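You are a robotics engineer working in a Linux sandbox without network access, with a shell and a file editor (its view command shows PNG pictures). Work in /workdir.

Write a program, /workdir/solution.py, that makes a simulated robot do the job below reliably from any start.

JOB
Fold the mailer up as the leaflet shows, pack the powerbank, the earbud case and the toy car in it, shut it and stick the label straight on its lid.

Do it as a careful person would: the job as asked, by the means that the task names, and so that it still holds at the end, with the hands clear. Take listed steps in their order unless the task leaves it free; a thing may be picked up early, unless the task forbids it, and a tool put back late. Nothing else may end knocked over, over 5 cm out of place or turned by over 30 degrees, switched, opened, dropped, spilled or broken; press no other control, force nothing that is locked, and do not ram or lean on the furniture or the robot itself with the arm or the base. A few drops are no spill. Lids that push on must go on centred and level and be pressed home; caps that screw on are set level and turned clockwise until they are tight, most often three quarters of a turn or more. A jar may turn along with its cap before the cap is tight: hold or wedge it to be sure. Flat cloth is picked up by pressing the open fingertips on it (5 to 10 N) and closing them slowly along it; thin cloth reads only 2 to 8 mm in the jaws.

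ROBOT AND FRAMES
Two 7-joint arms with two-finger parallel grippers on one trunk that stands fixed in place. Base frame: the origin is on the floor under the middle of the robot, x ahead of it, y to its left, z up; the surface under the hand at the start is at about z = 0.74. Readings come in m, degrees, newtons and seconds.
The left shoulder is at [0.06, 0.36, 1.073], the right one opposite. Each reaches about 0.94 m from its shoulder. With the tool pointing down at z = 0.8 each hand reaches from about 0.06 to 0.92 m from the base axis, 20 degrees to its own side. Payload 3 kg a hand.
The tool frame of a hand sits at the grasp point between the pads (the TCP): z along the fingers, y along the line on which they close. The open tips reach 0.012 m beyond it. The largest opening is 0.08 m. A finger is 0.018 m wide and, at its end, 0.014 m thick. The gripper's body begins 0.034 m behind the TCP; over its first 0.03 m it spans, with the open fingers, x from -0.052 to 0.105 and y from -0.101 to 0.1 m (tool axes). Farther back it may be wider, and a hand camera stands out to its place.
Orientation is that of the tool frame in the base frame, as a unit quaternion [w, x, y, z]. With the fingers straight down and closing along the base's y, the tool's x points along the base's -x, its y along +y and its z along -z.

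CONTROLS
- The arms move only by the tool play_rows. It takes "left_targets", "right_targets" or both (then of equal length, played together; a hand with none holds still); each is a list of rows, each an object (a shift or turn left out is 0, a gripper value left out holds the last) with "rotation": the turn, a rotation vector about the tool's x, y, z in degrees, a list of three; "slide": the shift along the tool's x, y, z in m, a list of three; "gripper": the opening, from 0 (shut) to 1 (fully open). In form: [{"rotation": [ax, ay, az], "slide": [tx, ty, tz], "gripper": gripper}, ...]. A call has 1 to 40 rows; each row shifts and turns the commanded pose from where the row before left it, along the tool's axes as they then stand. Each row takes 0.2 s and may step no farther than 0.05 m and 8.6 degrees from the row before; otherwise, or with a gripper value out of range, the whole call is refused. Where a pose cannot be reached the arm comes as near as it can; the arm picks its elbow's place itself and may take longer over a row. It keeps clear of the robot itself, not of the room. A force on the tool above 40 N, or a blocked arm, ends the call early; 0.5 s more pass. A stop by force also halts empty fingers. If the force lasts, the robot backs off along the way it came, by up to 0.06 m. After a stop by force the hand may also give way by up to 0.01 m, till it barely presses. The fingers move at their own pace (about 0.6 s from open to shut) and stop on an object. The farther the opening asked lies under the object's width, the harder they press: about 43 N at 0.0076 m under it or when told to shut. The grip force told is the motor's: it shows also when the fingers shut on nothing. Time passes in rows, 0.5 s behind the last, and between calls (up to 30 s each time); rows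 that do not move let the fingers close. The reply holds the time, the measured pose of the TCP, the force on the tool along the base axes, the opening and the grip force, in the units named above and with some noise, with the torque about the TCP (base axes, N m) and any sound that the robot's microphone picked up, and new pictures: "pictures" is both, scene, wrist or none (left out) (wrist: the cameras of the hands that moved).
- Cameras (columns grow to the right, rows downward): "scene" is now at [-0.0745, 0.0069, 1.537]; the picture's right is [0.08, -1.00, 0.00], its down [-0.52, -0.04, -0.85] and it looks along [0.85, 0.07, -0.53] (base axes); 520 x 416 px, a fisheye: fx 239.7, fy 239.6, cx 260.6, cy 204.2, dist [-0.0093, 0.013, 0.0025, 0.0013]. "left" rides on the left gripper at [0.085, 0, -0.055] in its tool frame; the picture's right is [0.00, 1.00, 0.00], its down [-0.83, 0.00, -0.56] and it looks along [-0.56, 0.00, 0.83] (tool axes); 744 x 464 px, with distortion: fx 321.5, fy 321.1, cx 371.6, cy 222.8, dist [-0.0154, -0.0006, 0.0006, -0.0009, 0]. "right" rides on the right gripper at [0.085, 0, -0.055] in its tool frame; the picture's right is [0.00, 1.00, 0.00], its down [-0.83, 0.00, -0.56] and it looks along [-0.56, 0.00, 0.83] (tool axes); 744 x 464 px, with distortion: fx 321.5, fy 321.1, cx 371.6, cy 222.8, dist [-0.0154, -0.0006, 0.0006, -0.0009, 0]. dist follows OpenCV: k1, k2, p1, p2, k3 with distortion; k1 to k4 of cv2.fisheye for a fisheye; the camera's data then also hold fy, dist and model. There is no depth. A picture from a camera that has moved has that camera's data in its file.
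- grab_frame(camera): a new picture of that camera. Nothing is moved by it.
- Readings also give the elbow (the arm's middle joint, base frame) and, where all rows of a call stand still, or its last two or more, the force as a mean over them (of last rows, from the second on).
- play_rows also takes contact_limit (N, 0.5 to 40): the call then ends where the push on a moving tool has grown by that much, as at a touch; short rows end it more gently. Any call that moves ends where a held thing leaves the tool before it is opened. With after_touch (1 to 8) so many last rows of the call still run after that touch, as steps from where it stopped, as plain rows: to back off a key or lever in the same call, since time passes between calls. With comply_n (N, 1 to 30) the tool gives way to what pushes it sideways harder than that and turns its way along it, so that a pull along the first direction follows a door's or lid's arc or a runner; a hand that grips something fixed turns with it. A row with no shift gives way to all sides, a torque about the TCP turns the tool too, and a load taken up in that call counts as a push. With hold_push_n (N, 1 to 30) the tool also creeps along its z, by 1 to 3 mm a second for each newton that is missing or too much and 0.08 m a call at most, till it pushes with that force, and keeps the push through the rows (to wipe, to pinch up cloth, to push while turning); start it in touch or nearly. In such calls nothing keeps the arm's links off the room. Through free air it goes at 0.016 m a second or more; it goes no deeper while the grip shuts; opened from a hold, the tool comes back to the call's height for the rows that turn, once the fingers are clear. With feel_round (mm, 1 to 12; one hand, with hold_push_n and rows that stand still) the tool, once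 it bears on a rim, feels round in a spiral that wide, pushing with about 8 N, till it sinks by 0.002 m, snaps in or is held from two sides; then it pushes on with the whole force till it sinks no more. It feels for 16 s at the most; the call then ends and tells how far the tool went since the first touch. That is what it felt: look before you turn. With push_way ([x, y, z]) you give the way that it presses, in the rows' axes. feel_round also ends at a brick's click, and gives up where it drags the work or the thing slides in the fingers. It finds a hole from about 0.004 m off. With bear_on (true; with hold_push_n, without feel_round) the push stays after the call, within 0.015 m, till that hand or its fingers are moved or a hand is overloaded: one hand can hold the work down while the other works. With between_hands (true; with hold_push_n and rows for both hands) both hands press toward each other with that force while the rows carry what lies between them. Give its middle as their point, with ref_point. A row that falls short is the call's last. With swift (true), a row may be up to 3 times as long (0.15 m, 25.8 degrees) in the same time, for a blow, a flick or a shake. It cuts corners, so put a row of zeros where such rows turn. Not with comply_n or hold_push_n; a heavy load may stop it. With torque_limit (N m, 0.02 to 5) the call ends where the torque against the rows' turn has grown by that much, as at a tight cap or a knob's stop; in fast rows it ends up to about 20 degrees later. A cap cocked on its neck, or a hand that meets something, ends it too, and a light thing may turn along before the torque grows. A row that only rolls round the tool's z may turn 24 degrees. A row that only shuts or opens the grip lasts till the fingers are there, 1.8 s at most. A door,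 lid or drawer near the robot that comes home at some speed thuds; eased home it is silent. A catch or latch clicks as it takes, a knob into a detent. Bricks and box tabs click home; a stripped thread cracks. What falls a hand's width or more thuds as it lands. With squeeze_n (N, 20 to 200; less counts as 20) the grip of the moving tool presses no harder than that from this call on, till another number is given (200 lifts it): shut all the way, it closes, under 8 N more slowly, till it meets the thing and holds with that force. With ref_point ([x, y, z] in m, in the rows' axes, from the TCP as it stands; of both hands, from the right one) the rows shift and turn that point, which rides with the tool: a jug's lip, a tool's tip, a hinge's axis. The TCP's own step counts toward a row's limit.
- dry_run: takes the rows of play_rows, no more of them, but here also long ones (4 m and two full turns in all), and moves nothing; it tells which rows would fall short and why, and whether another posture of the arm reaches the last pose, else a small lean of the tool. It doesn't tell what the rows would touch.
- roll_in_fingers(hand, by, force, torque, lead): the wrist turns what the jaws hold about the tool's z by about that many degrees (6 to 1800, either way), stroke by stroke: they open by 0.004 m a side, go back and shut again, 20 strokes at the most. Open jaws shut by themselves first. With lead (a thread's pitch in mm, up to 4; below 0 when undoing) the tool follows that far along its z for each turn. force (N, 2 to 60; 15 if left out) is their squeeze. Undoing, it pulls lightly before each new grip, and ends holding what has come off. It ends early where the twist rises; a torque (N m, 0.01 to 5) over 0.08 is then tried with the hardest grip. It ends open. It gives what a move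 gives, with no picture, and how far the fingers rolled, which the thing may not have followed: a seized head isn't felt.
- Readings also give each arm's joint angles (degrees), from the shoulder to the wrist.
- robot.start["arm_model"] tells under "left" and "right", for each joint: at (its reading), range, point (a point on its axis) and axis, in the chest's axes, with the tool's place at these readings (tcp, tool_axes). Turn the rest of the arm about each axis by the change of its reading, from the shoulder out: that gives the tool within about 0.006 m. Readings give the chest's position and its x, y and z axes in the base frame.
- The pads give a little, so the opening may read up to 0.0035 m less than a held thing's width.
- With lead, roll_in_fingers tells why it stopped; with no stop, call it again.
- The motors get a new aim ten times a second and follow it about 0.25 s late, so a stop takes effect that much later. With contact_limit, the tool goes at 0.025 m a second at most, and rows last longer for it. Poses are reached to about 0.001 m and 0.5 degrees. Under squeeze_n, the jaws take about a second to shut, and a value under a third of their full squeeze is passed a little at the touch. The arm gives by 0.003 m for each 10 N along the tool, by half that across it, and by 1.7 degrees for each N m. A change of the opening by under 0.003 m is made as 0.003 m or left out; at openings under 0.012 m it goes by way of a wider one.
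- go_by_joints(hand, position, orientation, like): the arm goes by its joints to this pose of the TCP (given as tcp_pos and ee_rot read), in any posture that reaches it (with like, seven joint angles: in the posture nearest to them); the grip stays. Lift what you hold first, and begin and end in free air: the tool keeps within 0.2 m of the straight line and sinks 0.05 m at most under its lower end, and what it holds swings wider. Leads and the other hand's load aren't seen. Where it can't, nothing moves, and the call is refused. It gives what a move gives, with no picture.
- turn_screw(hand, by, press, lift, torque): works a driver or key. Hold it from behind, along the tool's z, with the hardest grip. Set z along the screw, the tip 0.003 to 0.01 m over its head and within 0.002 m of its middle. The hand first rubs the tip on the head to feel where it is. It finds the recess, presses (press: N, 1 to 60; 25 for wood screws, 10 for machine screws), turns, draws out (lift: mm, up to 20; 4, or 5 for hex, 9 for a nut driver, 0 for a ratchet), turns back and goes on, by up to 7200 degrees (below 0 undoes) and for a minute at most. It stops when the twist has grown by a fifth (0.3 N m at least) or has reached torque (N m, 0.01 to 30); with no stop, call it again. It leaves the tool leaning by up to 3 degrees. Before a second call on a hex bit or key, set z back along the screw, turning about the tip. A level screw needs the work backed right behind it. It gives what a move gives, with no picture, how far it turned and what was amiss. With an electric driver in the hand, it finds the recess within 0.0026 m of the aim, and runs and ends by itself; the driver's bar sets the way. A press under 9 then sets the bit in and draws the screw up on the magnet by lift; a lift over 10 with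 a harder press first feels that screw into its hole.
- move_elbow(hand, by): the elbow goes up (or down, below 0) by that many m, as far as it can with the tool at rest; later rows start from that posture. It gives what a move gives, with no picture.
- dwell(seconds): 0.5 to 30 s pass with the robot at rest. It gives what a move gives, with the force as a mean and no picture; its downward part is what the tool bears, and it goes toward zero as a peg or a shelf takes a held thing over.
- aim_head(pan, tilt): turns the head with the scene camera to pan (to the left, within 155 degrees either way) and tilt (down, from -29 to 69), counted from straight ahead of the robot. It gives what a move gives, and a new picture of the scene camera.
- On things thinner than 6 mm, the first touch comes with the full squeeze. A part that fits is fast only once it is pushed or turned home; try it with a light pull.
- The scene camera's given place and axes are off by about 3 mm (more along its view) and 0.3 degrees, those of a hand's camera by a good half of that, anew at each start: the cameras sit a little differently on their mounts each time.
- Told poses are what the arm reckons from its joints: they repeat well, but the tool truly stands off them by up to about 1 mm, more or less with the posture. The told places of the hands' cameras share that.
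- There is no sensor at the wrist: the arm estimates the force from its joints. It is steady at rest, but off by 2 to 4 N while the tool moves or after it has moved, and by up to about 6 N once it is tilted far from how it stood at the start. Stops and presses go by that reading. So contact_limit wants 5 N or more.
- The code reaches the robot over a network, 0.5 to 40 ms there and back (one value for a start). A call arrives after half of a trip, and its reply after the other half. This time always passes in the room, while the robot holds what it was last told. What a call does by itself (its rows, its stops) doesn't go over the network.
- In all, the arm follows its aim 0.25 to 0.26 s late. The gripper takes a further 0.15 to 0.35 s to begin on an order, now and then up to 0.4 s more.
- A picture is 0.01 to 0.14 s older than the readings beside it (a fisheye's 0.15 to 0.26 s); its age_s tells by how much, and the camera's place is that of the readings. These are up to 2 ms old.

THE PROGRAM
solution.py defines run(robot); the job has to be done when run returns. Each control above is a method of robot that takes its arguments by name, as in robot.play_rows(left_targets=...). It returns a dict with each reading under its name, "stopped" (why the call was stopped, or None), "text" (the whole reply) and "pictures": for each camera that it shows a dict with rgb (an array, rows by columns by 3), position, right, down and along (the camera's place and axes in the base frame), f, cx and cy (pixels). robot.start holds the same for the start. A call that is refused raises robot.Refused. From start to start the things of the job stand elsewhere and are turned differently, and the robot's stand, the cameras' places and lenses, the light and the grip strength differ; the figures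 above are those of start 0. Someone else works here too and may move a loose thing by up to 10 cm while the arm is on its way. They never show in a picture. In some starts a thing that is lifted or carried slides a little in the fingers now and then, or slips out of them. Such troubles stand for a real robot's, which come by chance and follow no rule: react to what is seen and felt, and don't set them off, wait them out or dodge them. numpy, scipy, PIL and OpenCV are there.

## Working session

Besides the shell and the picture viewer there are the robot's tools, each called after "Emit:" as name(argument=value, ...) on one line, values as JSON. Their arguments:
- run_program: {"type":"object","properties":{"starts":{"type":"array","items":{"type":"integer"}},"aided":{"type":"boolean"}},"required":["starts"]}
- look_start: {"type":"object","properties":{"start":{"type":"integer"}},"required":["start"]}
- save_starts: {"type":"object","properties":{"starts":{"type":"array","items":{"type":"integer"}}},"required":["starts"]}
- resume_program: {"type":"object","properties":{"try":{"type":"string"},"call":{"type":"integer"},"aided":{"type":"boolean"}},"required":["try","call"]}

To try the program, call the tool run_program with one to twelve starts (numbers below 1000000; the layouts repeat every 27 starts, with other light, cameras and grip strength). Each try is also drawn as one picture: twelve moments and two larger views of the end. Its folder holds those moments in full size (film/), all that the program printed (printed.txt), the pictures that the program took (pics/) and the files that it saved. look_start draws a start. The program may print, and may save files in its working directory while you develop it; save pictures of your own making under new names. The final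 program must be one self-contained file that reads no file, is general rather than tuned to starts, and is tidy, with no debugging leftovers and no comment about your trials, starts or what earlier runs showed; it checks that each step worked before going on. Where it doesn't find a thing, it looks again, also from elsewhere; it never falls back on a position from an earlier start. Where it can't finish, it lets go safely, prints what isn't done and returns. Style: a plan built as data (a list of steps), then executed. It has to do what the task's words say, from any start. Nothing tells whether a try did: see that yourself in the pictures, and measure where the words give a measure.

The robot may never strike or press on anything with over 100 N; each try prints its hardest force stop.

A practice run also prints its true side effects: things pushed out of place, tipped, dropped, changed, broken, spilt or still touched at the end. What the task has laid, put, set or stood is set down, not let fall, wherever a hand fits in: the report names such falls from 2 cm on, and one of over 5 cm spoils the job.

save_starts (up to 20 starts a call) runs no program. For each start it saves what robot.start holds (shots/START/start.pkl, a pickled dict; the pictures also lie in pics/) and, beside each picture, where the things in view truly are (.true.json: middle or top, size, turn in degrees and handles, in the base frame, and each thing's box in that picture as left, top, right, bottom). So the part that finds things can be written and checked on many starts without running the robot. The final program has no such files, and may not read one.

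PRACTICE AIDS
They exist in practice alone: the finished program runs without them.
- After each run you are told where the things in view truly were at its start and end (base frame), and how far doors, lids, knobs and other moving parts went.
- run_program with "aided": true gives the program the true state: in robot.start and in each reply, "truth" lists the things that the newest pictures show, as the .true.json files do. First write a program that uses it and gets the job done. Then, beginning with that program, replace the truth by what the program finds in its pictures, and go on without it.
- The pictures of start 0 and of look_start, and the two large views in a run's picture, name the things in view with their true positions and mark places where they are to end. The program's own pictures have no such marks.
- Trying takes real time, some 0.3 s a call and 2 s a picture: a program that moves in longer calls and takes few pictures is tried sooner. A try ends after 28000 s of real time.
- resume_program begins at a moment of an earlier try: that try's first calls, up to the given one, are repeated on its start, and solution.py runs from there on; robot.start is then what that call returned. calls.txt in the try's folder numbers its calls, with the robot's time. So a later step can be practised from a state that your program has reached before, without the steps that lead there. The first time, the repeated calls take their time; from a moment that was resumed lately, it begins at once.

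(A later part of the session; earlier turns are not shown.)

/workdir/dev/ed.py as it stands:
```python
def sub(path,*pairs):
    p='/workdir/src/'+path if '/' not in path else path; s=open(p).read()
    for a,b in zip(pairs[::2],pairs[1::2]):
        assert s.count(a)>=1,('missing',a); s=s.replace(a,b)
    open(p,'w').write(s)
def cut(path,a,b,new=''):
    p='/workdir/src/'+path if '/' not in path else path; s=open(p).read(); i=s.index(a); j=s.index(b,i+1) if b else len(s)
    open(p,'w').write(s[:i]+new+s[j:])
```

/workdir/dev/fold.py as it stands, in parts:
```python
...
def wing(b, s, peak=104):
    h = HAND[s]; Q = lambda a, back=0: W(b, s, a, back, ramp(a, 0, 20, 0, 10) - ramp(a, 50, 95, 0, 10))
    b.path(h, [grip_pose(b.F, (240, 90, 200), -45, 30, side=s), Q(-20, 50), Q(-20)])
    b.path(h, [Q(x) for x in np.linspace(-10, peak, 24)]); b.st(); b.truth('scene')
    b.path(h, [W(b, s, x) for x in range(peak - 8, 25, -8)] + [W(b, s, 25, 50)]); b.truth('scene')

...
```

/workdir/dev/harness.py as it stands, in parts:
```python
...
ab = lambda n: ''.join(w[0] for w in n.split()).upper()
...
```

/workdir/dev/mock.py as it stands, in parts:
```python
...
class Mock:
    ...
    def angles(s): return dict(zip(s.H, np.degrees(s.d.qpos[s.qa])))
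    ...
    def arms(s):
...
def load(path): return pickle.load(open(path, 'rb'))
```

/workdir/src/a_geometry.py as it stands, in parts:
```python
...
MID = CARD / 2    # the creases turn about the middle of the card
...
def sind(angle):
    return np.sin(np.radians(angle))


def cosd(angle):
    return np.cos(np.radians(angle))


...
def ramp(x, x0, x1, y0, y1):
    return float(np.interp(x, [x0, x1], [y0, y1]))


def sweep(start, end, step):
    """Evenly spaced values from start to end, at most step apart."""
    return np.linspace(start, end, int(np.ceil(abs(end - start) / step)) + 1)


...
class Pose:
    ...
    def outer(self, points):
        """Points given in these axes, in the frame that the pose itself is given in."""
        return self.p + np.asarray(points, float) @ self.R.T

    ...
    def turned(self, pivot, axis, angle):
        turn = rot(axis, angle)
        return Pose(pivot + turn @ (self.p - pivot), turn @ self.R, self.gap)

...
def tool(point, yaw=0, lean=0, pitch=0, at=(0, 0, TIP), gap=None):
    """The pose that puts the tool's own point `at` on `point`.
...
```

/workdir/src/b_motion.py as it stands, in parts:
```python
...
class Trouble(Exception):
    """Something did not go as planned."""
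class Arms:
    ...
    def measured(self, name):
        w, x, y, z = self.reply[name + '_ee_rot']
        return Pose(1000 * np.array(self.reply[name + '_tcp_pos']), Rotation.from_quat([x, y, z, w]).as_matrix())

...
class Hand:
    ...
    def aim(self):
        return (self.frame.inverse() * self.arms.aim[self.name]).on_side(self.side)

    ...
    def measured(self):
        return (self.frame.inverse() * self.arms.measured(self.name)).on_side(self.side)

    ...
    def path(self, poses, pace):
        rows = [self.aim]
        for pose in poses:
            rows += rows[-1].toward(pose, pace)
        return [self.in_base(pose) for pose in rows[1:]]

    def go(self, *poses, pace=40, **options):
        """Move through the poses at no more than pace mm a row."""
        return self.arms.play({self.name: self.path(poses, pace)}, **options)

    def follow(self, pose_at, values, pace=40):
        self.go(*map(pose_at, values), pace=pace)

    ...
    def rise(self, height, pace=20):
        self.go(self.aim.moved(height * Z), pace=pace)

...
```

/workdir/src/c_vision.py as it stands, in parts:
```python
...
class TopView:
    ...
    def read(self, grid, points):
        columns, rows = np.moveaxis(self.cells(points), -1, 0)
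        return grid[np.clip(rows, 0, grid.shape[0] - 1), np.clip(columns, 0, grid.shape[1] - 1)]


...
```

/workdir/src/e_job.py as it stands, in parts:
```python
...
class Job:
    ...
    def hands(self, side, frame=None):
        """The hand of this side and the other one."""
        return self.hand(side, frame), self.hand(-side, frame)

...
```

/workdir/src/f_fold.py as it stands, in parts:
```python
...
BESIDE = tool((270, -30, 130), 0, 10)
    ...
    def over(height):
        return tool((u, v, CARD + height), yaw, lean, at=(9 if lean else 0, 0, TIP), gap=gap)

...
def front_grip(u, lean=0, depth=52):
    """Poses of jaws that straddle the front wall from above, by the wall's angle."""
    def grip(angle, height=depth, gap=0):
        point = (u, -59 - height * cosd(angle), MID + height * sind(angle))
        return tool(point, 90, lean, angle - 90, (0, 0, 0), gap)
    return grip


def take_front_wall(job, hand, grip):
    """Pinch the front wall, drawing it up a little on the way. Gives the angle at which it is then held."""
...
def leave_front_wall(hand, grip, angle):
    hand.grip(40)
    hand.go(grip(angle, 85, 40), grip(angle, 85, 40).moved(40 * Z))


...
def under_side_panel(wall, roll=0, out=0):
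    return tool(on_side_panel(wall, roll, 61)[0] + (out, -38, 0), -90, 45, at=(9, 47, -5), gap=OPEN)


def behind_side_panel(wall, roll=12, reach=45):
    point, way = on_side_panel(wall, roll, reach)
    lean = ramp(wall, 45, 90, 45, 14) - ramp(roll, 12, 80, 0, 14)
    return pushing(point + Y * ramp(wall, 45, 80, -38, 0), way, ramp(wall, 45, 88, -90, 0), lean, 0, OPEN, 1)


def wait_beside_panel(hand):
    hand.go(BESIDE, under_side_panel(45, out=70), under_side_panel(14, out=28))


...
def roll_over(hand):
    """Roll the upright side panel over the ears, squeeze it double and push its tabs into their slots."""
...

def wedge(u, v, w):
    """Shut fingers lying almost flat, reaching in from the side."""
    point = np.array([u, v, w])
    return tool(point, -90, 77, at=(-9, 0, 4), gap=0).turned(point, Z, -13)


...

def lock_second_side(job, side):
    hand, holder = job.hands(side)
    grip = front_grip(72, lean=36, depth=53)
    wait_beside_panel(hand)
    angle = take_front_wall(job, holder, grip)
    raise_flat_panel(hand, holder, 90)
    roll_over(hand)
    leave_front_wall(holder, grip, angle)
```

```bash
cd /workdir && cat dev/mock.py; ls /tmp/ck | head -40; python3 -c "
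import pickle;d=pickle.load(open('runs/053_start4/look05.pkl','rb'))
for k,v in list(d['truth'].items())[:6]: print(v)"
```

```text
"""My own rough model of the job, built from measurements; only for designing motions."""
import numpy as np, mujoco, cv2, copy, pickle
from scipy.spatial.transform import Rotation as Rot
from scipy.spatial import ConvexHull
TZ = 0.74
def prism(poly, z0=-1.4, z1=1.4): return [(x, y, z) for x, y in poly for z in (z0, z1)]
def rect(a, b, c, d): return [(a, c), (b, c), (b, d), (a, d)]
def box(x0, x1, y0, y1, z0, z1): return prism(rect(x0, x1, y0, y1), z0, z1)
def cyl(r, z0, z1, x=0, y=0): return prism([(x + r * np.cos(a), y + r * np.sin(a)) for a in np.arange(12) * np.pi / 6], z0, z1)
WING = [(0, 4), (14, 8), (27, 14), (38, 23), (47, 34), (52, 44), (54, 53), (54, 90), (0, 108)]
def panels():
    P = [('base', None, (0, 0), None, [rect(-94.5, 94.5, -59, 59)] + [r for s in (1, -1) for r in (rect(s * 99.5, s * 103, -59, 59), rect(s * 94.5, s * 99.5, -18, 18), rect(s * 94.5, s * 99.5, 44, 59), rect(s * 94.5, s * 99.5, -44, -59))], 0)]
    for n, t in (('front', -1), ('back', 1)):
        P.append((n + ' wall', 'base', (0, 59 * t), (t, 0, 0), [rect(-100, 100, 0, 63 * t)], 200))
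        for m, s in (('right', 1), ('left', -1)):
            P.append((f'{m} {n} ear', n + ' wall', (100 * s, 0), (0, -s, 0), [[(s * a, t * b) for a, b in [(0, 3), (55, 3), (55, 44.5), (30, 57.5), (0, 60)]]], 57))
    P.append(('lid', 'back wall', (0, 63), (1, 0, 0), [rect(-92, 92, 0, 114.5)], 184))
    P.append(('tuck flap', 'lid', (0, 114.5), (1, 0, 0), [[(-87, 0), (87, 0), (87, 37), (81, 51), (67, 57), (-67, 57), (-81, 51), (-87, 37)]], 174))
    for m, s in (('right', 1), ('left', -1)):
        P.append((m + ' lid wing', 'lid', (92 * s, 0), (0, -s, 0), [[(s * a, b) for a, b in WING]], 104))
        P.append((m + ' outer wall', 'base', (103 * s, 0), (0, -s, 0), [rect(0, 63 * s, -60.5, 60.5)], 121))
        P.append((m + ' wall top', m + ' outer wall', (63 * s, 0), (0, -s, 0), [rect(0, 7 * s, -56, 56)], 118))
        P.append((m + ' inner wall', m + ' wall top', (7 * s, 0), (0, -s, 0), [[(0, -56), (61 * s, -53), (61 * s, 53), (0, 56)]], 112))
    return P
HAND = {'body': [(x * a, y * b, z) for a, b, z in ((20, 100, -34), (31, 101, -75), (31, 95, -100)) for x in (1, -1) for y in (1, -1)],
        'block': box(-52, -28, -16, 16, -80, -45), 'cam': box(70, 110, -22, 22, -90, -48), 'mount': box(25, 80, -20, 20, -105, -80),
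        'link7': cyl(45, -260, -100), 'bump': box(-25, 25, -85, 0, -150, -115)}
TIP = [(x * a, y, z) for a, y, z in ((9, 0, -5.5), (9, 0, 10), (7.5, 0, 12), (7, 13, 12), (8.5, 13, 10), (9, 14, -5.5)) for x in (1, -1)]
TIP = box(-9, 9, 0, 14, -5.5, 12)
FING = [(x * a, y, z) for a, y, z in ((9, 2, -5.5), (9, 14, -5.5), (10, 24, -22), (10, 26, -34), (10, 2, -34)) for x in (1, -1)]
f3 = lambda v: ' '.join('%.6g' % x for x in np.ravel(v))
def wq(R): x, y, z, w = Rot.from_matrix(R).as_quat(); return np.array([w, x, y, z])
def qm(q): return Rot.from_quat([q[1], q[2], q[3], q[0]]).as_matrix()

class Mock:
    class Refused(Exception): pass
    def __init__(s, pose=(0.47, 0.0, -90), my=0.22 / 200, ty=17, keep=0.53, cap=200, mu_tip=0.8, mu_card=0.68, mu_table=0.42, items=(), latch=True, edge=0.09, feeder=None):
        s.my, s.ty, s.keep, s.cap, s.use_latch = my, ty, keep, cap, latch
        meshes = []; s.shapes = {}
        def geom(name, pts, col, **a):
            pts = np.array(pts, float) / 1000; s.shapes[name] = (pts, col)
            meshes.append(f'<mesh name="{name}" vertex="{f3(pts)}"/>')
            lo, hi = pts.min(0), pts.max(0)
            isbox = len(pts) == 8 and all(len(set(pts[:, k])) == 2 for k in range(3))
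            shape = f'type="box" pos="{f3((lo + hi) / 2)}" size="{f3((hi - lo) / 2)}"' if isbox else f'type="mesh" mesh="{name}"'
            return f'<geom name="{name}" {shape} ' + ' '.join(f'{k}="{v}"' for k, v in a.items()) + '/>'
        s.P = P = panels()
        def body(n):
            _, par, o, ax, polys, ln = next(p for p in P if p[0] == n)
            x = f'<body name="{n}" pos="{f3([pose[0], pose[1], TZ + .0014])}" euler="0 0 {pose[2]}"><freejoint/>' if par is None else \
                f'<body name="{n}" pos="{f3([o[0] / 1000, o[1] / 1000, 0])}"><joint name="{n}" axis="{f3(ax)}" damping="0.004" armature="1e-4" range="-100 178" frictionloss="{ln * 1e-4}" solreffriction="0.004 1" solimpfriction="0.99 0.999 0.001"/>'
            col = (150, 170, 40) if 'ear' in n else (170, 130, 60) if 'wing' in n or 'flap' in n else (110, 170, 90) if 'inner' in n else (150, 140, 30)
            for i, p in enumerate(polys): x += geom(f'{n}#{i}', prism(p), col, density=170, friction=mu_card)
            return x + ''.join(body(p[0]) for p in P if p[1] == n) + '</body>'
        world = body('base'); acts = eqs = ''
        for n, c, yaw, size in items:
            a, b, h = np.array(size) / 2
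            world += f'<body name="{n}" pos="{f3([c[0], c[1], TZ + h / 1000])}" euler="0 0 {yaw}"><freejoint/>' + geom(n + '#', box(-a, a, -b, b, -h, h), (120, 120, 240), mass=0.025, friction=.5) + '</body>'
        for h, y in (('left', .36), ('right', -.36)):
            at = f'pos="0.5 {y} 1.05" quat="0 0 1 0"'; H = h[0].upper(); col = (235, 235, 235) if h == 'left' else (190, 215, 245)
            world += f'<body name="{h}m" mocap="true" {at}><site name="{h}m"/></body><body name="{h}" {at} gravcomp="1"><joint name="{h}" type="free"/><site name="{h}"/><inertial pos="0 0 0" mass="2" diaginertia=".01 .01 .01"/>'
            for n, pts in HAND.items(): world += geom(f'{H}.{n}', pts, col, friction=.4, mass=0)
            for k in (0, 1):
                world += f'<body name="{h}f{k}" euler="0 0 {180 * k}" gravcomp="1"><joint name="{h}f{k}" type="slide" axis="0 1 0" range="0 0.04" solreflimit="0.004 1" solimplimit="0.99 0.999 0.001" damping="100" armature="1"/>' + \
                    geom(f'{H}.tip{k}', TIP, (60, 60, 60), friction=mu_tip, mass=.01, condim=4) + geom(f'{H}.fing{k}', FING, col, friction=.5, mass=.01) + '</body>'
            world += '</body>'
            for g, kp in zip(np.eye(6), (4500, 4500, 3100, 34, 34, 34)): acts += f'<position site="{h}" refsite="{h}m" gear="{f3(g)}" kp="{kp}"/>'
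            acts += f'<position name="{h}g" joint="{h}f0" kp="22000" forcerange="-86 86"/>'
            eqs += f'<joint joint1="{h}f0" joint2="{h}f1" solref="0.004 1"/>'
        for m, sg in (('right', 1), ('left', -1)):
            eqs += f'<connect name="{m}latch" body1="{m} inner wall" body2="base" anchor="{sg * 0.063} 0 0" active="false" solref="0.01 1"/>'
        table = geom('table', box((pose[0] - edge) * 1000, 1100, -700, 700, 700, 740), (150, 185, 210), friction=mu_table, priority=1)
        if feeder: table += geom('feeder', np.array(box(-60, 60, -59, 59, 740, 815)) @ Rot.from_euler('z', feeder[2], degrees=True).as_matrix().T + [feeder[0] * 1000, feeder[1] * 1000, 0], (50, 50, 50))
        xml = f'''<mujoco><option timestep="0.002" iterations="30" tolerance="1e-7" integrator="implicitfast" cone="elliptic" impratio="10"/><default><geom solref="0.005 1" solimp="0.97 0.995 0.0005"/></default>
        <asset>{''.join(meshes)}</asset><worldbody>{table}{world}</worldbody><equality>{eqs}</equality><actuator>{acts}</actuator>
        <contact><exclude body1="leftf0" body2="leftf1"/><exclude body1="rightf0" body2="rightf1"/></contact></mujoco>'''
        s.m = m = mujoco.MjModel.from_xml_string(xml); s.d = d = mujoco.MjData(m)
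        s.cmd, s.g, s.gnow, s.bear = {}, {}, {}, {}
        for h in ('left', 'right'):
            a = m.joint(h).dofadr[0]; m.dof_damping[a:a + 3] = 150; m.dof_damping[a + 3:a + 6] = 1
            for k in (0, 1): d.joint(f'{h}f{k}').qpos = .04
            s.g[h] = s.gnow[h] = .04; d.actuator(h + 'g').ctrl = .04
            i = m.body(h + 'm').mocapid[0]; s.cmd[h] = (d.mocap_pos[i].copy(), qm(d.mocap_quat[i]))
        s.H = [p[0] for p in P[1:]]; s.len = np.array([p[5] for p in P[1:]], float)
        s.jid = np.array([m.joint(n).id for n in s.H]); s.qa = m.jnt_qposadr[s.jid]
        s.rest = np.zeros(len(s.H)); s.peak = np.zeros(len(s.H))
        s.gname = [m.geom(i).name for i in range(m.ngeom)]
        s.bid = {h: m.body(h).id for h in ('left', 'right')}
        s.ghand = np.array([{'L.': 1, 'R.': 2}.get(n[:2], 0) for n in s.gname])
        s.film = []; s.notes = {}; s.tag = ''; s.sound = False; s.peakf = {}
        s.tick(); s.start = s.reply(); s.start['truth'] = s.truth()
    def angles(s): return dict(zip(s.H, np.degrees(s.d.qpos[s.qa])))
    def set_fold(s, **kw):
        for n, (ang, rest, peak) in kw.items():
            for i, k in enumerate(s.H):
                if n.replace('_', ' ') in k and (n != 'lid' or k == 'lid'): s.d.qpos[s.qa[i]] = np.radians(ang); s.rest[i] = rest; s.peak[i] = peak
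    def tick(s):
        m, d = s.m, s.d
        q = np.degrees(d.qpos[s.qa]); s.peak = np.maximum(s.peak, np.abs(q))
        back = np.minimum(s.ty + (1 - s.keep) * np.maximum(s.peak - s.ty, 0), s.cap)
        s.rest = np.clip(s.rest, q - back, q + back)
        m.qpos_spring[s.qa] = np.radians(s.rest); m.jnt_stiffness[s.jid] = s.my * s.len / np.radians(back)
        for k, h in enumerate(('left', 'right')):
            s.gnow[h] += np.clip(s.g[h] - s.gnow[h], -.00067, .00067); d.ctrl[7 * k + 6] = s.gnow[h] - (0.004 if s.gnow[h] <= 0 and d.joint(h + 'f0').qpos[0] > .002 else 0)
        mujoco.mj_step(m, d, 5)
    def forces(s, note=False):
        F = np.zeros((3, 3)); f = np.zeros(6); d = s.d
        g = d.contact.geom; hh = s.ghand[g]
        for i in np.nonzero(hh.any(1))[0]:
            mujoco.mj_contactForce(s.m, d, i, f); w = f[:3] @ d.contact.frame[i].reshape(3, 3)
            F[hh[i, 0]] -= w; F[hh[i, 1]] += w
            if note and f[0] > 0.05:
                k = tuple(sorted(s.gname[j].split('#')[0].rstrip('01') for j in g[i])); o = s.notes.get(k, (0, d.time)); s.notes[k] = (max(o[0], f[0]), o[1], d.time)
        return {'left': F[1], 'right': F[2]}
    def latches(s):
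        for n, sg in (('right', 1), ('left', -1)):
            e = s.m.equality(n + 'latch').id
            if s.d.eq_active[e] or not s.use_latch: continue
            b, w = s.d.body('base'), s.d.body(n + ' inner wall')
            p = b.xmat.reshape(3, 3).T @ (w.xpos + w.xmat.reshape(3, 3) @ [sg * .063, 0, 0] - b.xpos)
            if abs(p[0] - sg * .0965) < .002 and p[2] < .0015:
                s.m.eq_data[e, 3:6] = [sg * .096, 0, 0]; s.d.eq_active[e] = 1; s.sound = True
    def aim(s, h, p, R):
        i = 0 if h == 'left' else 1
        s.d.mocap_pos[i] = p; mujoco.mju_mat2Quat(s.d.mocap_quat[i], np.ascontiguousarray(R).ravel()); s.cmd[h] = (p, R)
    def pose(s, h): return s.d.xpos[s.bid[h]].copy(), s.d.xmat[s.bid[h]].reshape(3, 3).copy()
    def settle(s, t, push={}):
        for i in range(int(t * 100)): s.beat(push)
    def beat(s, push={}):
        s.tick(); n = int(round(s.d.time * 100))
        if n % 2 == 0 or not hasattr(s, 'F'): s.F = s.forces(n % 10 == 0); s.latches()
        if n % 20 == 0: s.film.append((s.d.time, s.tag, s.d.qpos.copy()))
        for h, (nn, way) in {**s.bear, **push}.items():
            p, R = s.cmd[h]; z = R @ way; s.aim(h, p + z * np.clip((nn + s.F[h] @ z) * 0.0015, -.016, .016) * .01, R)
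        for h in s.F: s.peakf[h] = max(s.peakf.get(h, 0), np.linalg.norm(s.F[h]))
    def reply(s, stopped=None):
        r = {'stopped': stopped, 'text': (stopped or '') + ('\nsound: a click' if s.sound else ''), 'clock': s.d.time, 'pictures': {}}; F = s.forces(); s.sound = False
        r['text'] = r['text'].strip() or 'clock'
        for h in ('left', 'right'):
            p, R = s.pose(h)
            r.update({h + '_joint angles': '', h + '_ft_torque': '', h + '_tcp_pos': p.tolist(), h + '_ee_rot': wq(R).tolist(), h + '_ft_force': F[h].tolist(), h + '_width': 2 * s.d.joint(h + 'f0').qpos[0], h + '_grip_force': -s.d.actuator(h + 'g').force[0] / 2})
        return r
    def play_rows(s, left_targets=None, right_targets=None, contact_limit=None, hold_push_n=None, bear_on=False, squeeze_n=None, pictures=None, push_way=None):
        T = {h: t for h, t in (('left', left_targets), ('right', right_targets)) if t}
        n = len(next(iter(T.values()))); assert 1 <= n <= 40 and all(len(t) == n for t in T.values())
        for h, t in T.items():
            s.bear.pop(h, None)
            for r in t: assert np.linalg.norm(r.get('slide', 0)) <= .05 and np.linalg.norm(r.get('rotation', 0)) <= 8.6 and 0 <= r.get('gripper', 0) <= 1, r
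            if squeeze_n: s.m.actuator(h + 'g').forcerange[0] = -2 * np.clip(squeeze_n, 20, 43)
        push = {h: (hold_push_n, np.array(push_way or [0, 0, 1.])) for h in T} if hold_push_n else {}
        F0 = s.forces(); stop = None
        for i in range(n):
            D = {h: (s.cmd[h][1] @ np.array(t[i].get('slide', [0, 0, 0]), float), np.radians(t[i].get('rotation', [0, 0, 0]))) for h, t in T.items()}
            k = 20
            if contact_limit: k = max(k, int(max(np.linalg.norm(x[0]) for x in D.values()) / .025 * 100))
            for h, t in T.items():
                if 'gripper' in t[i]:
                    if np.linalg.norm(D[h][0]) < 1e-7 and np.linalg.norm(D[h][1]) < 1e-7: k = max(k, int(abs(t[i]['gripper'] * .04 - s.gnow[h]) / .00067) + 10)
                    s.g[h] = t[i]['gripper'] * .04
            dR = {h: Rot.from_rotvec(D[h][1] / k).as_matrix() for h in T}
            for j in range(k):
                for h in T: s.aim(h, s.cmd[h][0] + D[h][0] / k, s.cmd[h][1] @ dR[h])
                s.beat(push)
                for h in T:
                    if np.linalg.norm(s.F[h]) > 40: stop = f'stopped in row {i + 1} ({h} hand): force over 40 N'
                    elif contact_limit and np.linalg.norm(D[h][0]) > 1e-7 and -(s.F[h] - F0[h]) @ D[h][0] / np.linalg.norm(D[h][0]) > contact_limit: stop = f'stopped in row {i + 1} ({h} hand): the force on the tool changed by as much as was asked'
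                if stop: break
            if stop: break
        if stop and '40 N' in stop:
            s.bear = {}
            for h in T: s.aim(h, *s.pose(h))
        s.settle(1.0 if push else 0.5, {} if stop else push)
        if bear_on and not stop: s.bear.update(push)
        return s.reply(stop)
    def dwell(s, seconds): s.settle(seconds); return s.reply()
    def go_by_joints(s, hand, position, orientation, like=None):
        p, R = s.cmd[hand]; rv = Rot.from_matrix(R.T @ qm(orientation)).as_rotvec(); s.bear.pop(hand, None)
        for t in np.linspace(0, 1, 200): s.aim(hand, p + (np.array(position) - p) * t, R @ Rot.from_rotvec(rv * t).as_matrix()); s.beat()
        return s.dwell(.5)
    def truth(s):
        b = s.d.body('base'); R = b.xmat.reshape(3, 3)
        return [{'name': 'mailer', 'centre': b.xpos.round(4).tolist(), 'yaw': round(float(np.degrees(np.arctan2(R[1, 0], R[0, 0]))), 1), 'tilt': round(float(np.degrees(np.arccos(min(1, R[2, 2])))))}] + [{'name': 'mailer ' + n, 'now': round(float(a), 1)} for n, a in s.angles().items()]
    def grab_frame(s, camera): return {'truth': s.truth(), 'pictures': {}, 'text': '', 'stopped': None}
    def gap(s):
        """least distance between the two hands over the film since the last report"""
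        d = mujoco.MjData(s.m); best = (1, '')
        for t, tag, q in s.film[getattr(s, 'seen', 0)::2]:
            d.qpos[:] = q; mujoco.mj_kinematics(s.m, d)
            for i in np.nonzero(s.ghand == 1)[0]:
                for j in np.nonzero(s.ghand == 2)[0]:
                    if np.linalg.norm(d.geom_xpos[i] - d.geom_xpos[j]) < s.m.geom_rbound[i] + s.m.geom_rbound[j] + .06:
                        best = min(best, (mujoco.mj_geomDistance(s.m, d, i, j, .1, None), f'{s.gname[i]}-{s.gname[j]}@{t:.1f}'))
        s.seen = len(s.film); return '%.0f %s' % (best[0] * 1000, best[1])
    def arms(s):
        import arm
        d = mujoco.MjData(s.m); out = {'lim': (999, ''), 'arm': (9, ''), 'err': (0, '')}
        if not hasattr(s, 'Q'): s.Q = {h: arm.HOME[h].copy() for h in s.bid}
        for t, tag, q in s.film[getattr(s, 'seen', 0)::2]:
            d.qpos[:] = q; mujoco.mj_kinematics(s.m, d); C = {}
            for h, b in s.bid.items():
                s.Q[h], e = arm.ik(h, d.xpos[b], d.xmat[b].reshape(3, 3), s.Q[h]); mg = arm.margin(s.Q[h])
                out['lim'] = min(out['lim'], (round(mg.min()), f'{h[0]}J{mg.argmin() + 1}={s.Q[h][mg.argmin()]:.0f}@{t:.1f}')); out['err'] = max(out['err'], (round(e * 1000), f'{h[0]}@{t:.1f}'))
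                C[h] = arm.spheres(h, s.Q[h])
            g, nm = arm.gap(C['left'], C['right']); out['arm'] = min(out['arm'], (round(float(g), 3), f'{nm}@{t:.1f}'))
        return str(out)
    def report(s):
        x = ' '.join(f'{a}|{b}:{f[0]:.1f}@{f[1]:.1f}-{f[2]:.1f}' for (a, b), f in s.notes.items()) + ' peak ' + str({h[0]: round(float(f)) for h, f in s.peakf.items()}) + '\n    ' + s.arms() + ' gap ' + s.gap(); s.notes = {}; s.peakf = {}; return x
    def draw(s, q=None, az=-20, el=35, size=(400, 320), scale=900, at=None, hide=()):
        d = mujoco.MjData(s.m); d.qpos[:] = s.d.qpos if q is None else q; mujoco.mj_kinematics(s.m, d)
        a, e = np.radians([az, el]); fw = np.array([np.cos(a) * np.cos(e), np.sin(a) * np.cos(e), -np.sin(e)]); rt = np.array([np.sin(a), -np.cos(a), 0]); C = np.stack([rt, np.cross(fw, rt), fw])
        c = d.body('base').xpos + d.body('base').xmat.reshape(3, 3) @ (np.array(at if at is not None else [0, 30, 70]) / 1000)
        W, H = size; im = np.full((H, W, 3), 250, np.uint8); zb = np.full((H, W), 1e9, np.float32)
        if not hasattr(s, 'faces'):
            s.faces = {}
            for n, (pts, col) in s.shapes.items():
                eq = np.unique(ConvexHull(pts).equations.round(6), axis=0); s.faces[n] = [(e[:3], pts[np.abs(pts @ e[:3] + e[3]) < 2e-5]) for e in eq]
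        for n, (pts, col) in s.shapes.items():
            if any(k in n for k in hide): continue
            b = s.m.geom(n).bodyid[0]; R = C @ d.xmat[b].reshape(3, 3); o = C @ (d.xpos[b] - c)
            for nr, v in s.faces[n]:
                nr = R @ nr
                if nr[2] > -0.02: continue
                v = (v @ R.T + o) * scale + [W / 2, H / 2, 0]
                x0, y0 = np.maximum(v[:, :2].min(0).astype(int) - 1, 0); x1, y1 = np.minimum(v[:, :2].max(0).astype(int) + 2, (W, H))
                if x1 <= x0 or y1 <= y0: continue
                poly = cv2.convexHull(((v[:, :2] - [x0, y0]) * 16).astype(np.int32)); mk = np.zeros((y1 - y0, x1 - x0), np.uint8)
                cv2.fillConvexPoly(mk, poly, 1, 8, 4); cv2.polylines(mk, [poly], True, 2, 1, 8, 4)
                z = v[0, 2] - (nr[0] * (np.arange(x0, x1)[None] - v[0, 0]) + nr[1] * (np.arange(y0, y1)[:, None] - v[0, 1])) / nr[2]; z = np.clip(z, v[:, 2].min(), v[:, 2].max())
                ok = (mk > 0) & (z < zb[y0:y1, x0:x1]); zb[y0:y1, x0:x1][ok] = z[ok]
                sh = np.array(col) * (0.6 + 0.4 * abs(nr @ [.35, .6, .72])); sub = im[y0:y1, x0:x1]; sub[ok] = sh; sub[ok & (mk == 2)] = sh * .5
        return im
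    def strip(s, path, t0=0, t1=1e9, n=12, cols=4, views=({},), tag=None, **kw):
        F = [f for f in s.film if t0 <= f[0] <= t1 and (tag is None or tag in f[1])]; ims = []
        for i in np.linspace(0, len(F) - 1, n).astype(int):
            col = [s.draw(F[i][2], **{**kw, **v}) for v in views]; cv2.putText(col[0], '%.1f %s' % F[i][:2], (4, 14), 0, .45, (0, 0, 200), 1); ims.append(np.vstack(col))
        ims += [ims[0] * 0] * (-len(ims) % cols)
        cv2.imwrite(path, np.vstack([np.hstack(ims[i:i + cols]) for i in range(0, len(ims), cols)]))
    def save(s, path): pickle.dump(s, open(path, 'wb'))
def load(path): return pickle.load(open(path, 'rb'))
back.pkl
back0.pkl
back1.pkl
back2.pkl
back3.pkl
boxed.pkl
crease_back_wall.pkl
crease_ears-1.pkl
crease_ears1.pkl
crease_front_wall.pkl
crease_side_wall1.pkl
draw.pkl
draw2.pkl
drop_front.pkl
drop_side.pkl
ears.pkl
flap.pkl
flap1.pkl
flap2.pkl
foot.pkl
front1.pkl
front2.pkl
grab_front.pkl
grab_side.pkl
lift_front_wall.pkl
lock_first_side1.pkl
lock_second_side-1.pkl
lower.pkl
park.pkl
second.pkl
shift.pkl
shut.pkl
side1.pkl
side2.pkl
side3.pkl
start_back_crease.pkl
tilt_test.pkl
unwedge.pkl
unwing.pkl
wing.pkl
{'name': 'mailer', 'centre': [0.403, 0.018, 0.742], 'size': [0.206, 0.118, 0.003], 'yaw': -90.0, 'tilt': 0, 'foot_top_z': [0.74, 0.743]}
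{'name': 'powerbank', 'centre': [0.68, 0.353, 0.75], 'size': [0.078, 0.036, 0.021], 'yaw': -1.0, 'tilt': 0, 'foot_top_z': [0.74, 0.761]}
{'name': 'mailer inside', 'top': [0.407, 0.018, 0.743], 'size': [0.162, 0.091], 'yaw': -90.0}
{'name': 'earbud case', 'centre': [0.392, 0.424, 0.751], 'size': [0.058, 0.044, 0.023], 'yaw': -180.0, 'tilt': 0, 'foot_top_z': [0.74, 0.763]}
{'name': 'toy car', 'centre': [0.786, 0.353, 0.752], 'size': [0.07, 0.03, 0.024], 'yaw': 179.0, 'tilt': 0, 'foot_top_z': [0.74, 0.763]}
{'name': 'label', 'centre': [0.669, -0.444, 0.815], 'size': [0.062, 0.086, 0.0], 'yaw': -115.0, 'tilt': 0, 'foot_top_z': [0.814, 0.816]}
```

```bash
cd /workdir && cat > dev/t.py <<'E'
from ed import *
cut('f_fold.py','def wedge(u, v, w):','def lock_second_side','''def on_ears(wall, lift=0, out=0):
    """Open jaws that reach in level from the side; the rear finger lies on the highest corner of the back ear."""
    radius, angle = 64.85 + lift, wall + 27.6
    point = np.array([101 + out, 59 + radius * cosd(angle), MID + radius * sind(angle)])
    return tool(point, -90, 90, at=(-9, 34.5, 8), gap=58).turned(point, Z, -9).turned(point, Y, -5)


def lock_first_side(job, side):
    """One hand keeps front and back wall upright by the far ears, while the other rolls its side wall over."""
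    hand, holder = job.hands(side)
    grip, leaning = front_grip(30), job.angles['back wall']
    # The walls stay a little short of upright, so that the side panel passes the lid's wing.
    upright = 85
    holder.go(tool((215, -20, 140), 0, 10, gap=58), on_ears(upright, 30, 70))
    angle = take_front_wall(job, hand, grip)
    hand.follow(partial(grip, height=51.5), sweep(angle, upright + 1, 3.5))
    holder.go(on_ears(leaning, 14, 25), on_ears(leaning, 6), pace=10)
    holder.go(on_ears(leaning, -2.5), pace=1.2)
    holder.follow(partial(on_ears, lift=-2.5), sweep(leaning, upright, 1.5))
    holder.rise(-1)
    leave_front_wall(hand, grip, upright)
    wait_beside_panel(hand)
    if holder.measured.p[2] - holder.aim.p[2] < 1:
        raise Trouble('the ears have slipped from under the fingers')
    hand.go(under_side_panel(16))
    hand.go(*map(under_side_panel, sweep(16, 34, 3)),
            *[behind_side_panel(a, ramp(a, 40, 87, 0, 12)) for a in sweep(39, 90, 3)], pace=8)
    holder.rise(-1.5)
    roll_over(hand)
    holder.go(on_ears(upright, 10), on_ears(upright, 30, 70), pace=15)
    holder.go(BESIDE)


''')
E
python3 dev/t.py && python3 - <<'E'
import sys; sys.path.insert(0,'/workdir/dev')
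import glob
exec(''.join(open(f).read() for f in sorted(glob.glob('/workdir/src/*.py'))))
p=on_ears(85); np.set_printoptions(precision=1,suppress=True)
print(p.p, p.outer([(-9,34.5,8),(-9,-34.5,-3),(-9,29,12),(-9,43,12),(-9,-29,12),(20,65,-34)]))
E
time python3 dev/m2.py crease_side_wall1 "lock_first_side,1" "view=dict(az=-50,el=30)"
```

```text
[102.7  -1.2  70.5] [[101.   34.1  61.3]
 [101.1 -35.8  61.3]
 [ 96.2  29.3  60.9]
 [ 98.4  43.1  61. ]
 [ 87.2 -28.   60.1]
 [144.6  57.6  94.2]]
    > FW=69 RFE=88 LFE=91 BW=56 RBE=86 LBE=87 ROW=38 [411.5  48.4] -89.1 0
== lock_first_side,1 264
    > FW=84 RFE=90 LFE=82 BW=82 RBE=90 LBE=75 ROW=89 RWT=96 RIW=84 [412.4  48.4] -88.9 0
    R.tip|front wall:13.1@273.0-285.5 L.tip|left back ear:12.0@279.1-321.7 L.tip|left front ear:9.2@284.1-321.7 R.tip|right inner wall:21.0@295.3-319.1 L.fing|left front ear:2.6@300.8-321.7 R.tip|right outer wall:23.4@307.7-319.1 R.fing|right outer wall:2.0@310.4-311.6 R.body|right wall top:2.8@319.3-320.0 peak {'l': 20, 'r': 31}
    {'lim': (4, 'lJ4=170@326.6'), 'arm': (0.099, 'body-block@277.8'), 'err': (0, 'r@330.6')} gap 0 L.tip0-R.body@282.6 6s
real	0m6.383s
user	0m6.524s
sys	0m0.044s
```

```bash
cd /workdir && cat > dev/tl.py <<'E'
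"""timeline of a mock checkpoint: python3 dev/tl.py ckpt t0 t1 dt names"""
import sys,pickle,glob; sys.path.insert(0,'dev')
import mock, numpy as np
exec(''.join(open(f).read() for f in sorted(glob.glob('src/*.py'))))
job=pickle.load(open(f'/tmp/ck/{sys.argv[1]}.pkl','rb')); r=job.arms.robot
t0,t1,dt=map(float,sys.argv[2:5]); ab=lambda n:''.join(w[0] for w in n.split()).upper(); want=sys.argv[5].split(','); nxt=t0
for t,tag,q in r.film:
    if nxt<=t<=t1:
        nxt+=dt; print('%.1f'%t,' '.join('%s=%.0f'%(ab(n),a) for n,a in zip(r.H,np.degrees(q[r.qa])) if ab(n) in want),(q[:3]*1000).round(1))
E
python3 dev/tl.py lock_first_side1 278 325 2 FW,BW,LFE,LBE,RFE,RBE,ROW,RWT,RIW
```

```text
278.0 FW=85 RFE=88 LFE=90 BW=56 RBE=86 LBE=86 ROW=37 RWT=0 RIW=0 [412.6  48.  741.4]
280.0 FW=85 RFE=87 LFE=90 BW=56 RBE=85 LBE=86 ROW=36 RWT=0 RIW=0 [412.6  48.  741.4]
282.0 FW=85 RFE=87 LFE=90 BW=68 RBE=85 LBE=85 ROW=36 RWT=0 RIW=0 [412.5  48.  741.4]
284.0 FW=85 RFE=87 LFE=90 BW=82 RBE=85 LBE=85 ROW=36 RWT=-0 RIW=0 [412.5  48.  741.4]
286.0 FW=85 RFE=87 LFE=90 BW=85 RBE=85 LBE=84 ROW=36 RWT=-0 RIW=0 [412.5  48.  741.4]
288.0 FW=86 RFE=87 LFE=89 BW=85 RBE=85 LBE=84 ROW=36 RWT=-0 RIW=-0 [412.4  48.  741.4]
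290.0 FW=86 RFE=87 LFE=88 BW=85 RBE=85 LBE=83 ROW=36 RWT=-0 RIW=-0 [412.4  48.  741.4]
292.0 FW=86 RFE=87 LFE=88 BW=85 RBE=85 LBE=83 ROW=36 RWT=-0 RIW=-0 [412.4  48.  741.4]
294.0 FW=86 RFE=87 LFE=87 BW=86 RBE=85 LBE=83 ROW=36 RWT=-0 RIW=-0 [412.4  48.  741.4]
296.0 FW=86 RFE=87 LFE=87 BW=86 RBE=85 LBE=82 ROW=45 RWT=1 RIW=1 [412.4  48.  741.8]
298.0 FW=86 RFE=87 LFE=87 BW=86 RBE=87 LBE=82 ROW=68 RWT=5 RIW=4 [412.6  48.  742.6]
300.0 FW=87 RFE=89 LFE=87 BW=86 RBE=89 LBE=82 ROW=86 RWT=8 RIW=7 [412.7  48.1 742.9]
302.0 FW=87 RFE=90 LFE=87 BW=86 RBE=90 LBE=82 ROW=90 RWT=14 RIW=12 [412.6  48.2 743.6]
304.0 FW=87 RFE=90 LFE=85 BW=86 RBE=90 LBE=80 ROW=90 RWT=58 RIW=16 [412.6  48.3 741.8]
306.0 FW=87 RFE=90 LFE=83 BW=87 RBE=90 LBE=78 ROW=89 RWT=86 RIW=16 [412.6  48.3 741.4]
308.0 FW=87 RFE=90 LFE=83 BW=87 RBE=90 LBE=77 ROW=88 RWT=102 RIW=31 [412.6  48.3 741.4]
310.0 FW=88 RFE=90 LFE=82 BW=87 RBE=90 LBE=77 ROW=88 RWT=105 RIW=46 [412.6  48.2 741.4]
312.0 FW=88 RFE=90 LFE=82 BW=87 RBE=90 LBE=76 ROW=89 RWT=100 RIW=72 [412.6  48.2 741.4]
314.0 FW=88 RFE=90 LFE=82 BW=87 RBE=90 LBE=76 ROW=89 RWT=96 RIW=85 [412.6  48.3 741.4]
316.0 FW=88 RFE=90 LFE=82 BW=87 RBE=90 LBE=75 ROW=89 RWT=96 RIW=85 [412.6  48.3 741.4]
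318.0 FW=88 RFE=90 LFE=82 BW=87 RBE=90 LBE=75 ROW=89 RWT=97 RIW=85 [412.6  48.3 741.4]
320.0 FW=88 RFE=90 LFE=81 BW=87 RBE=90 LBE=74 ROW=89 RWT=96 RIW=84 [412.6  48.3 741.4]
322.0 FW=88 RFE=90 LFE=81 BW=87 RBE=90 LBE=74 ROW=89 RWT=96 RIW=84 [412.4  48.4 741.4]
324.0 FW=87 RFE=90 LFE=81 BW=86 RBE=90 LBE=75 ROW=89 RWT=96 RIW=84 [412.4  48.4 741.4]
```

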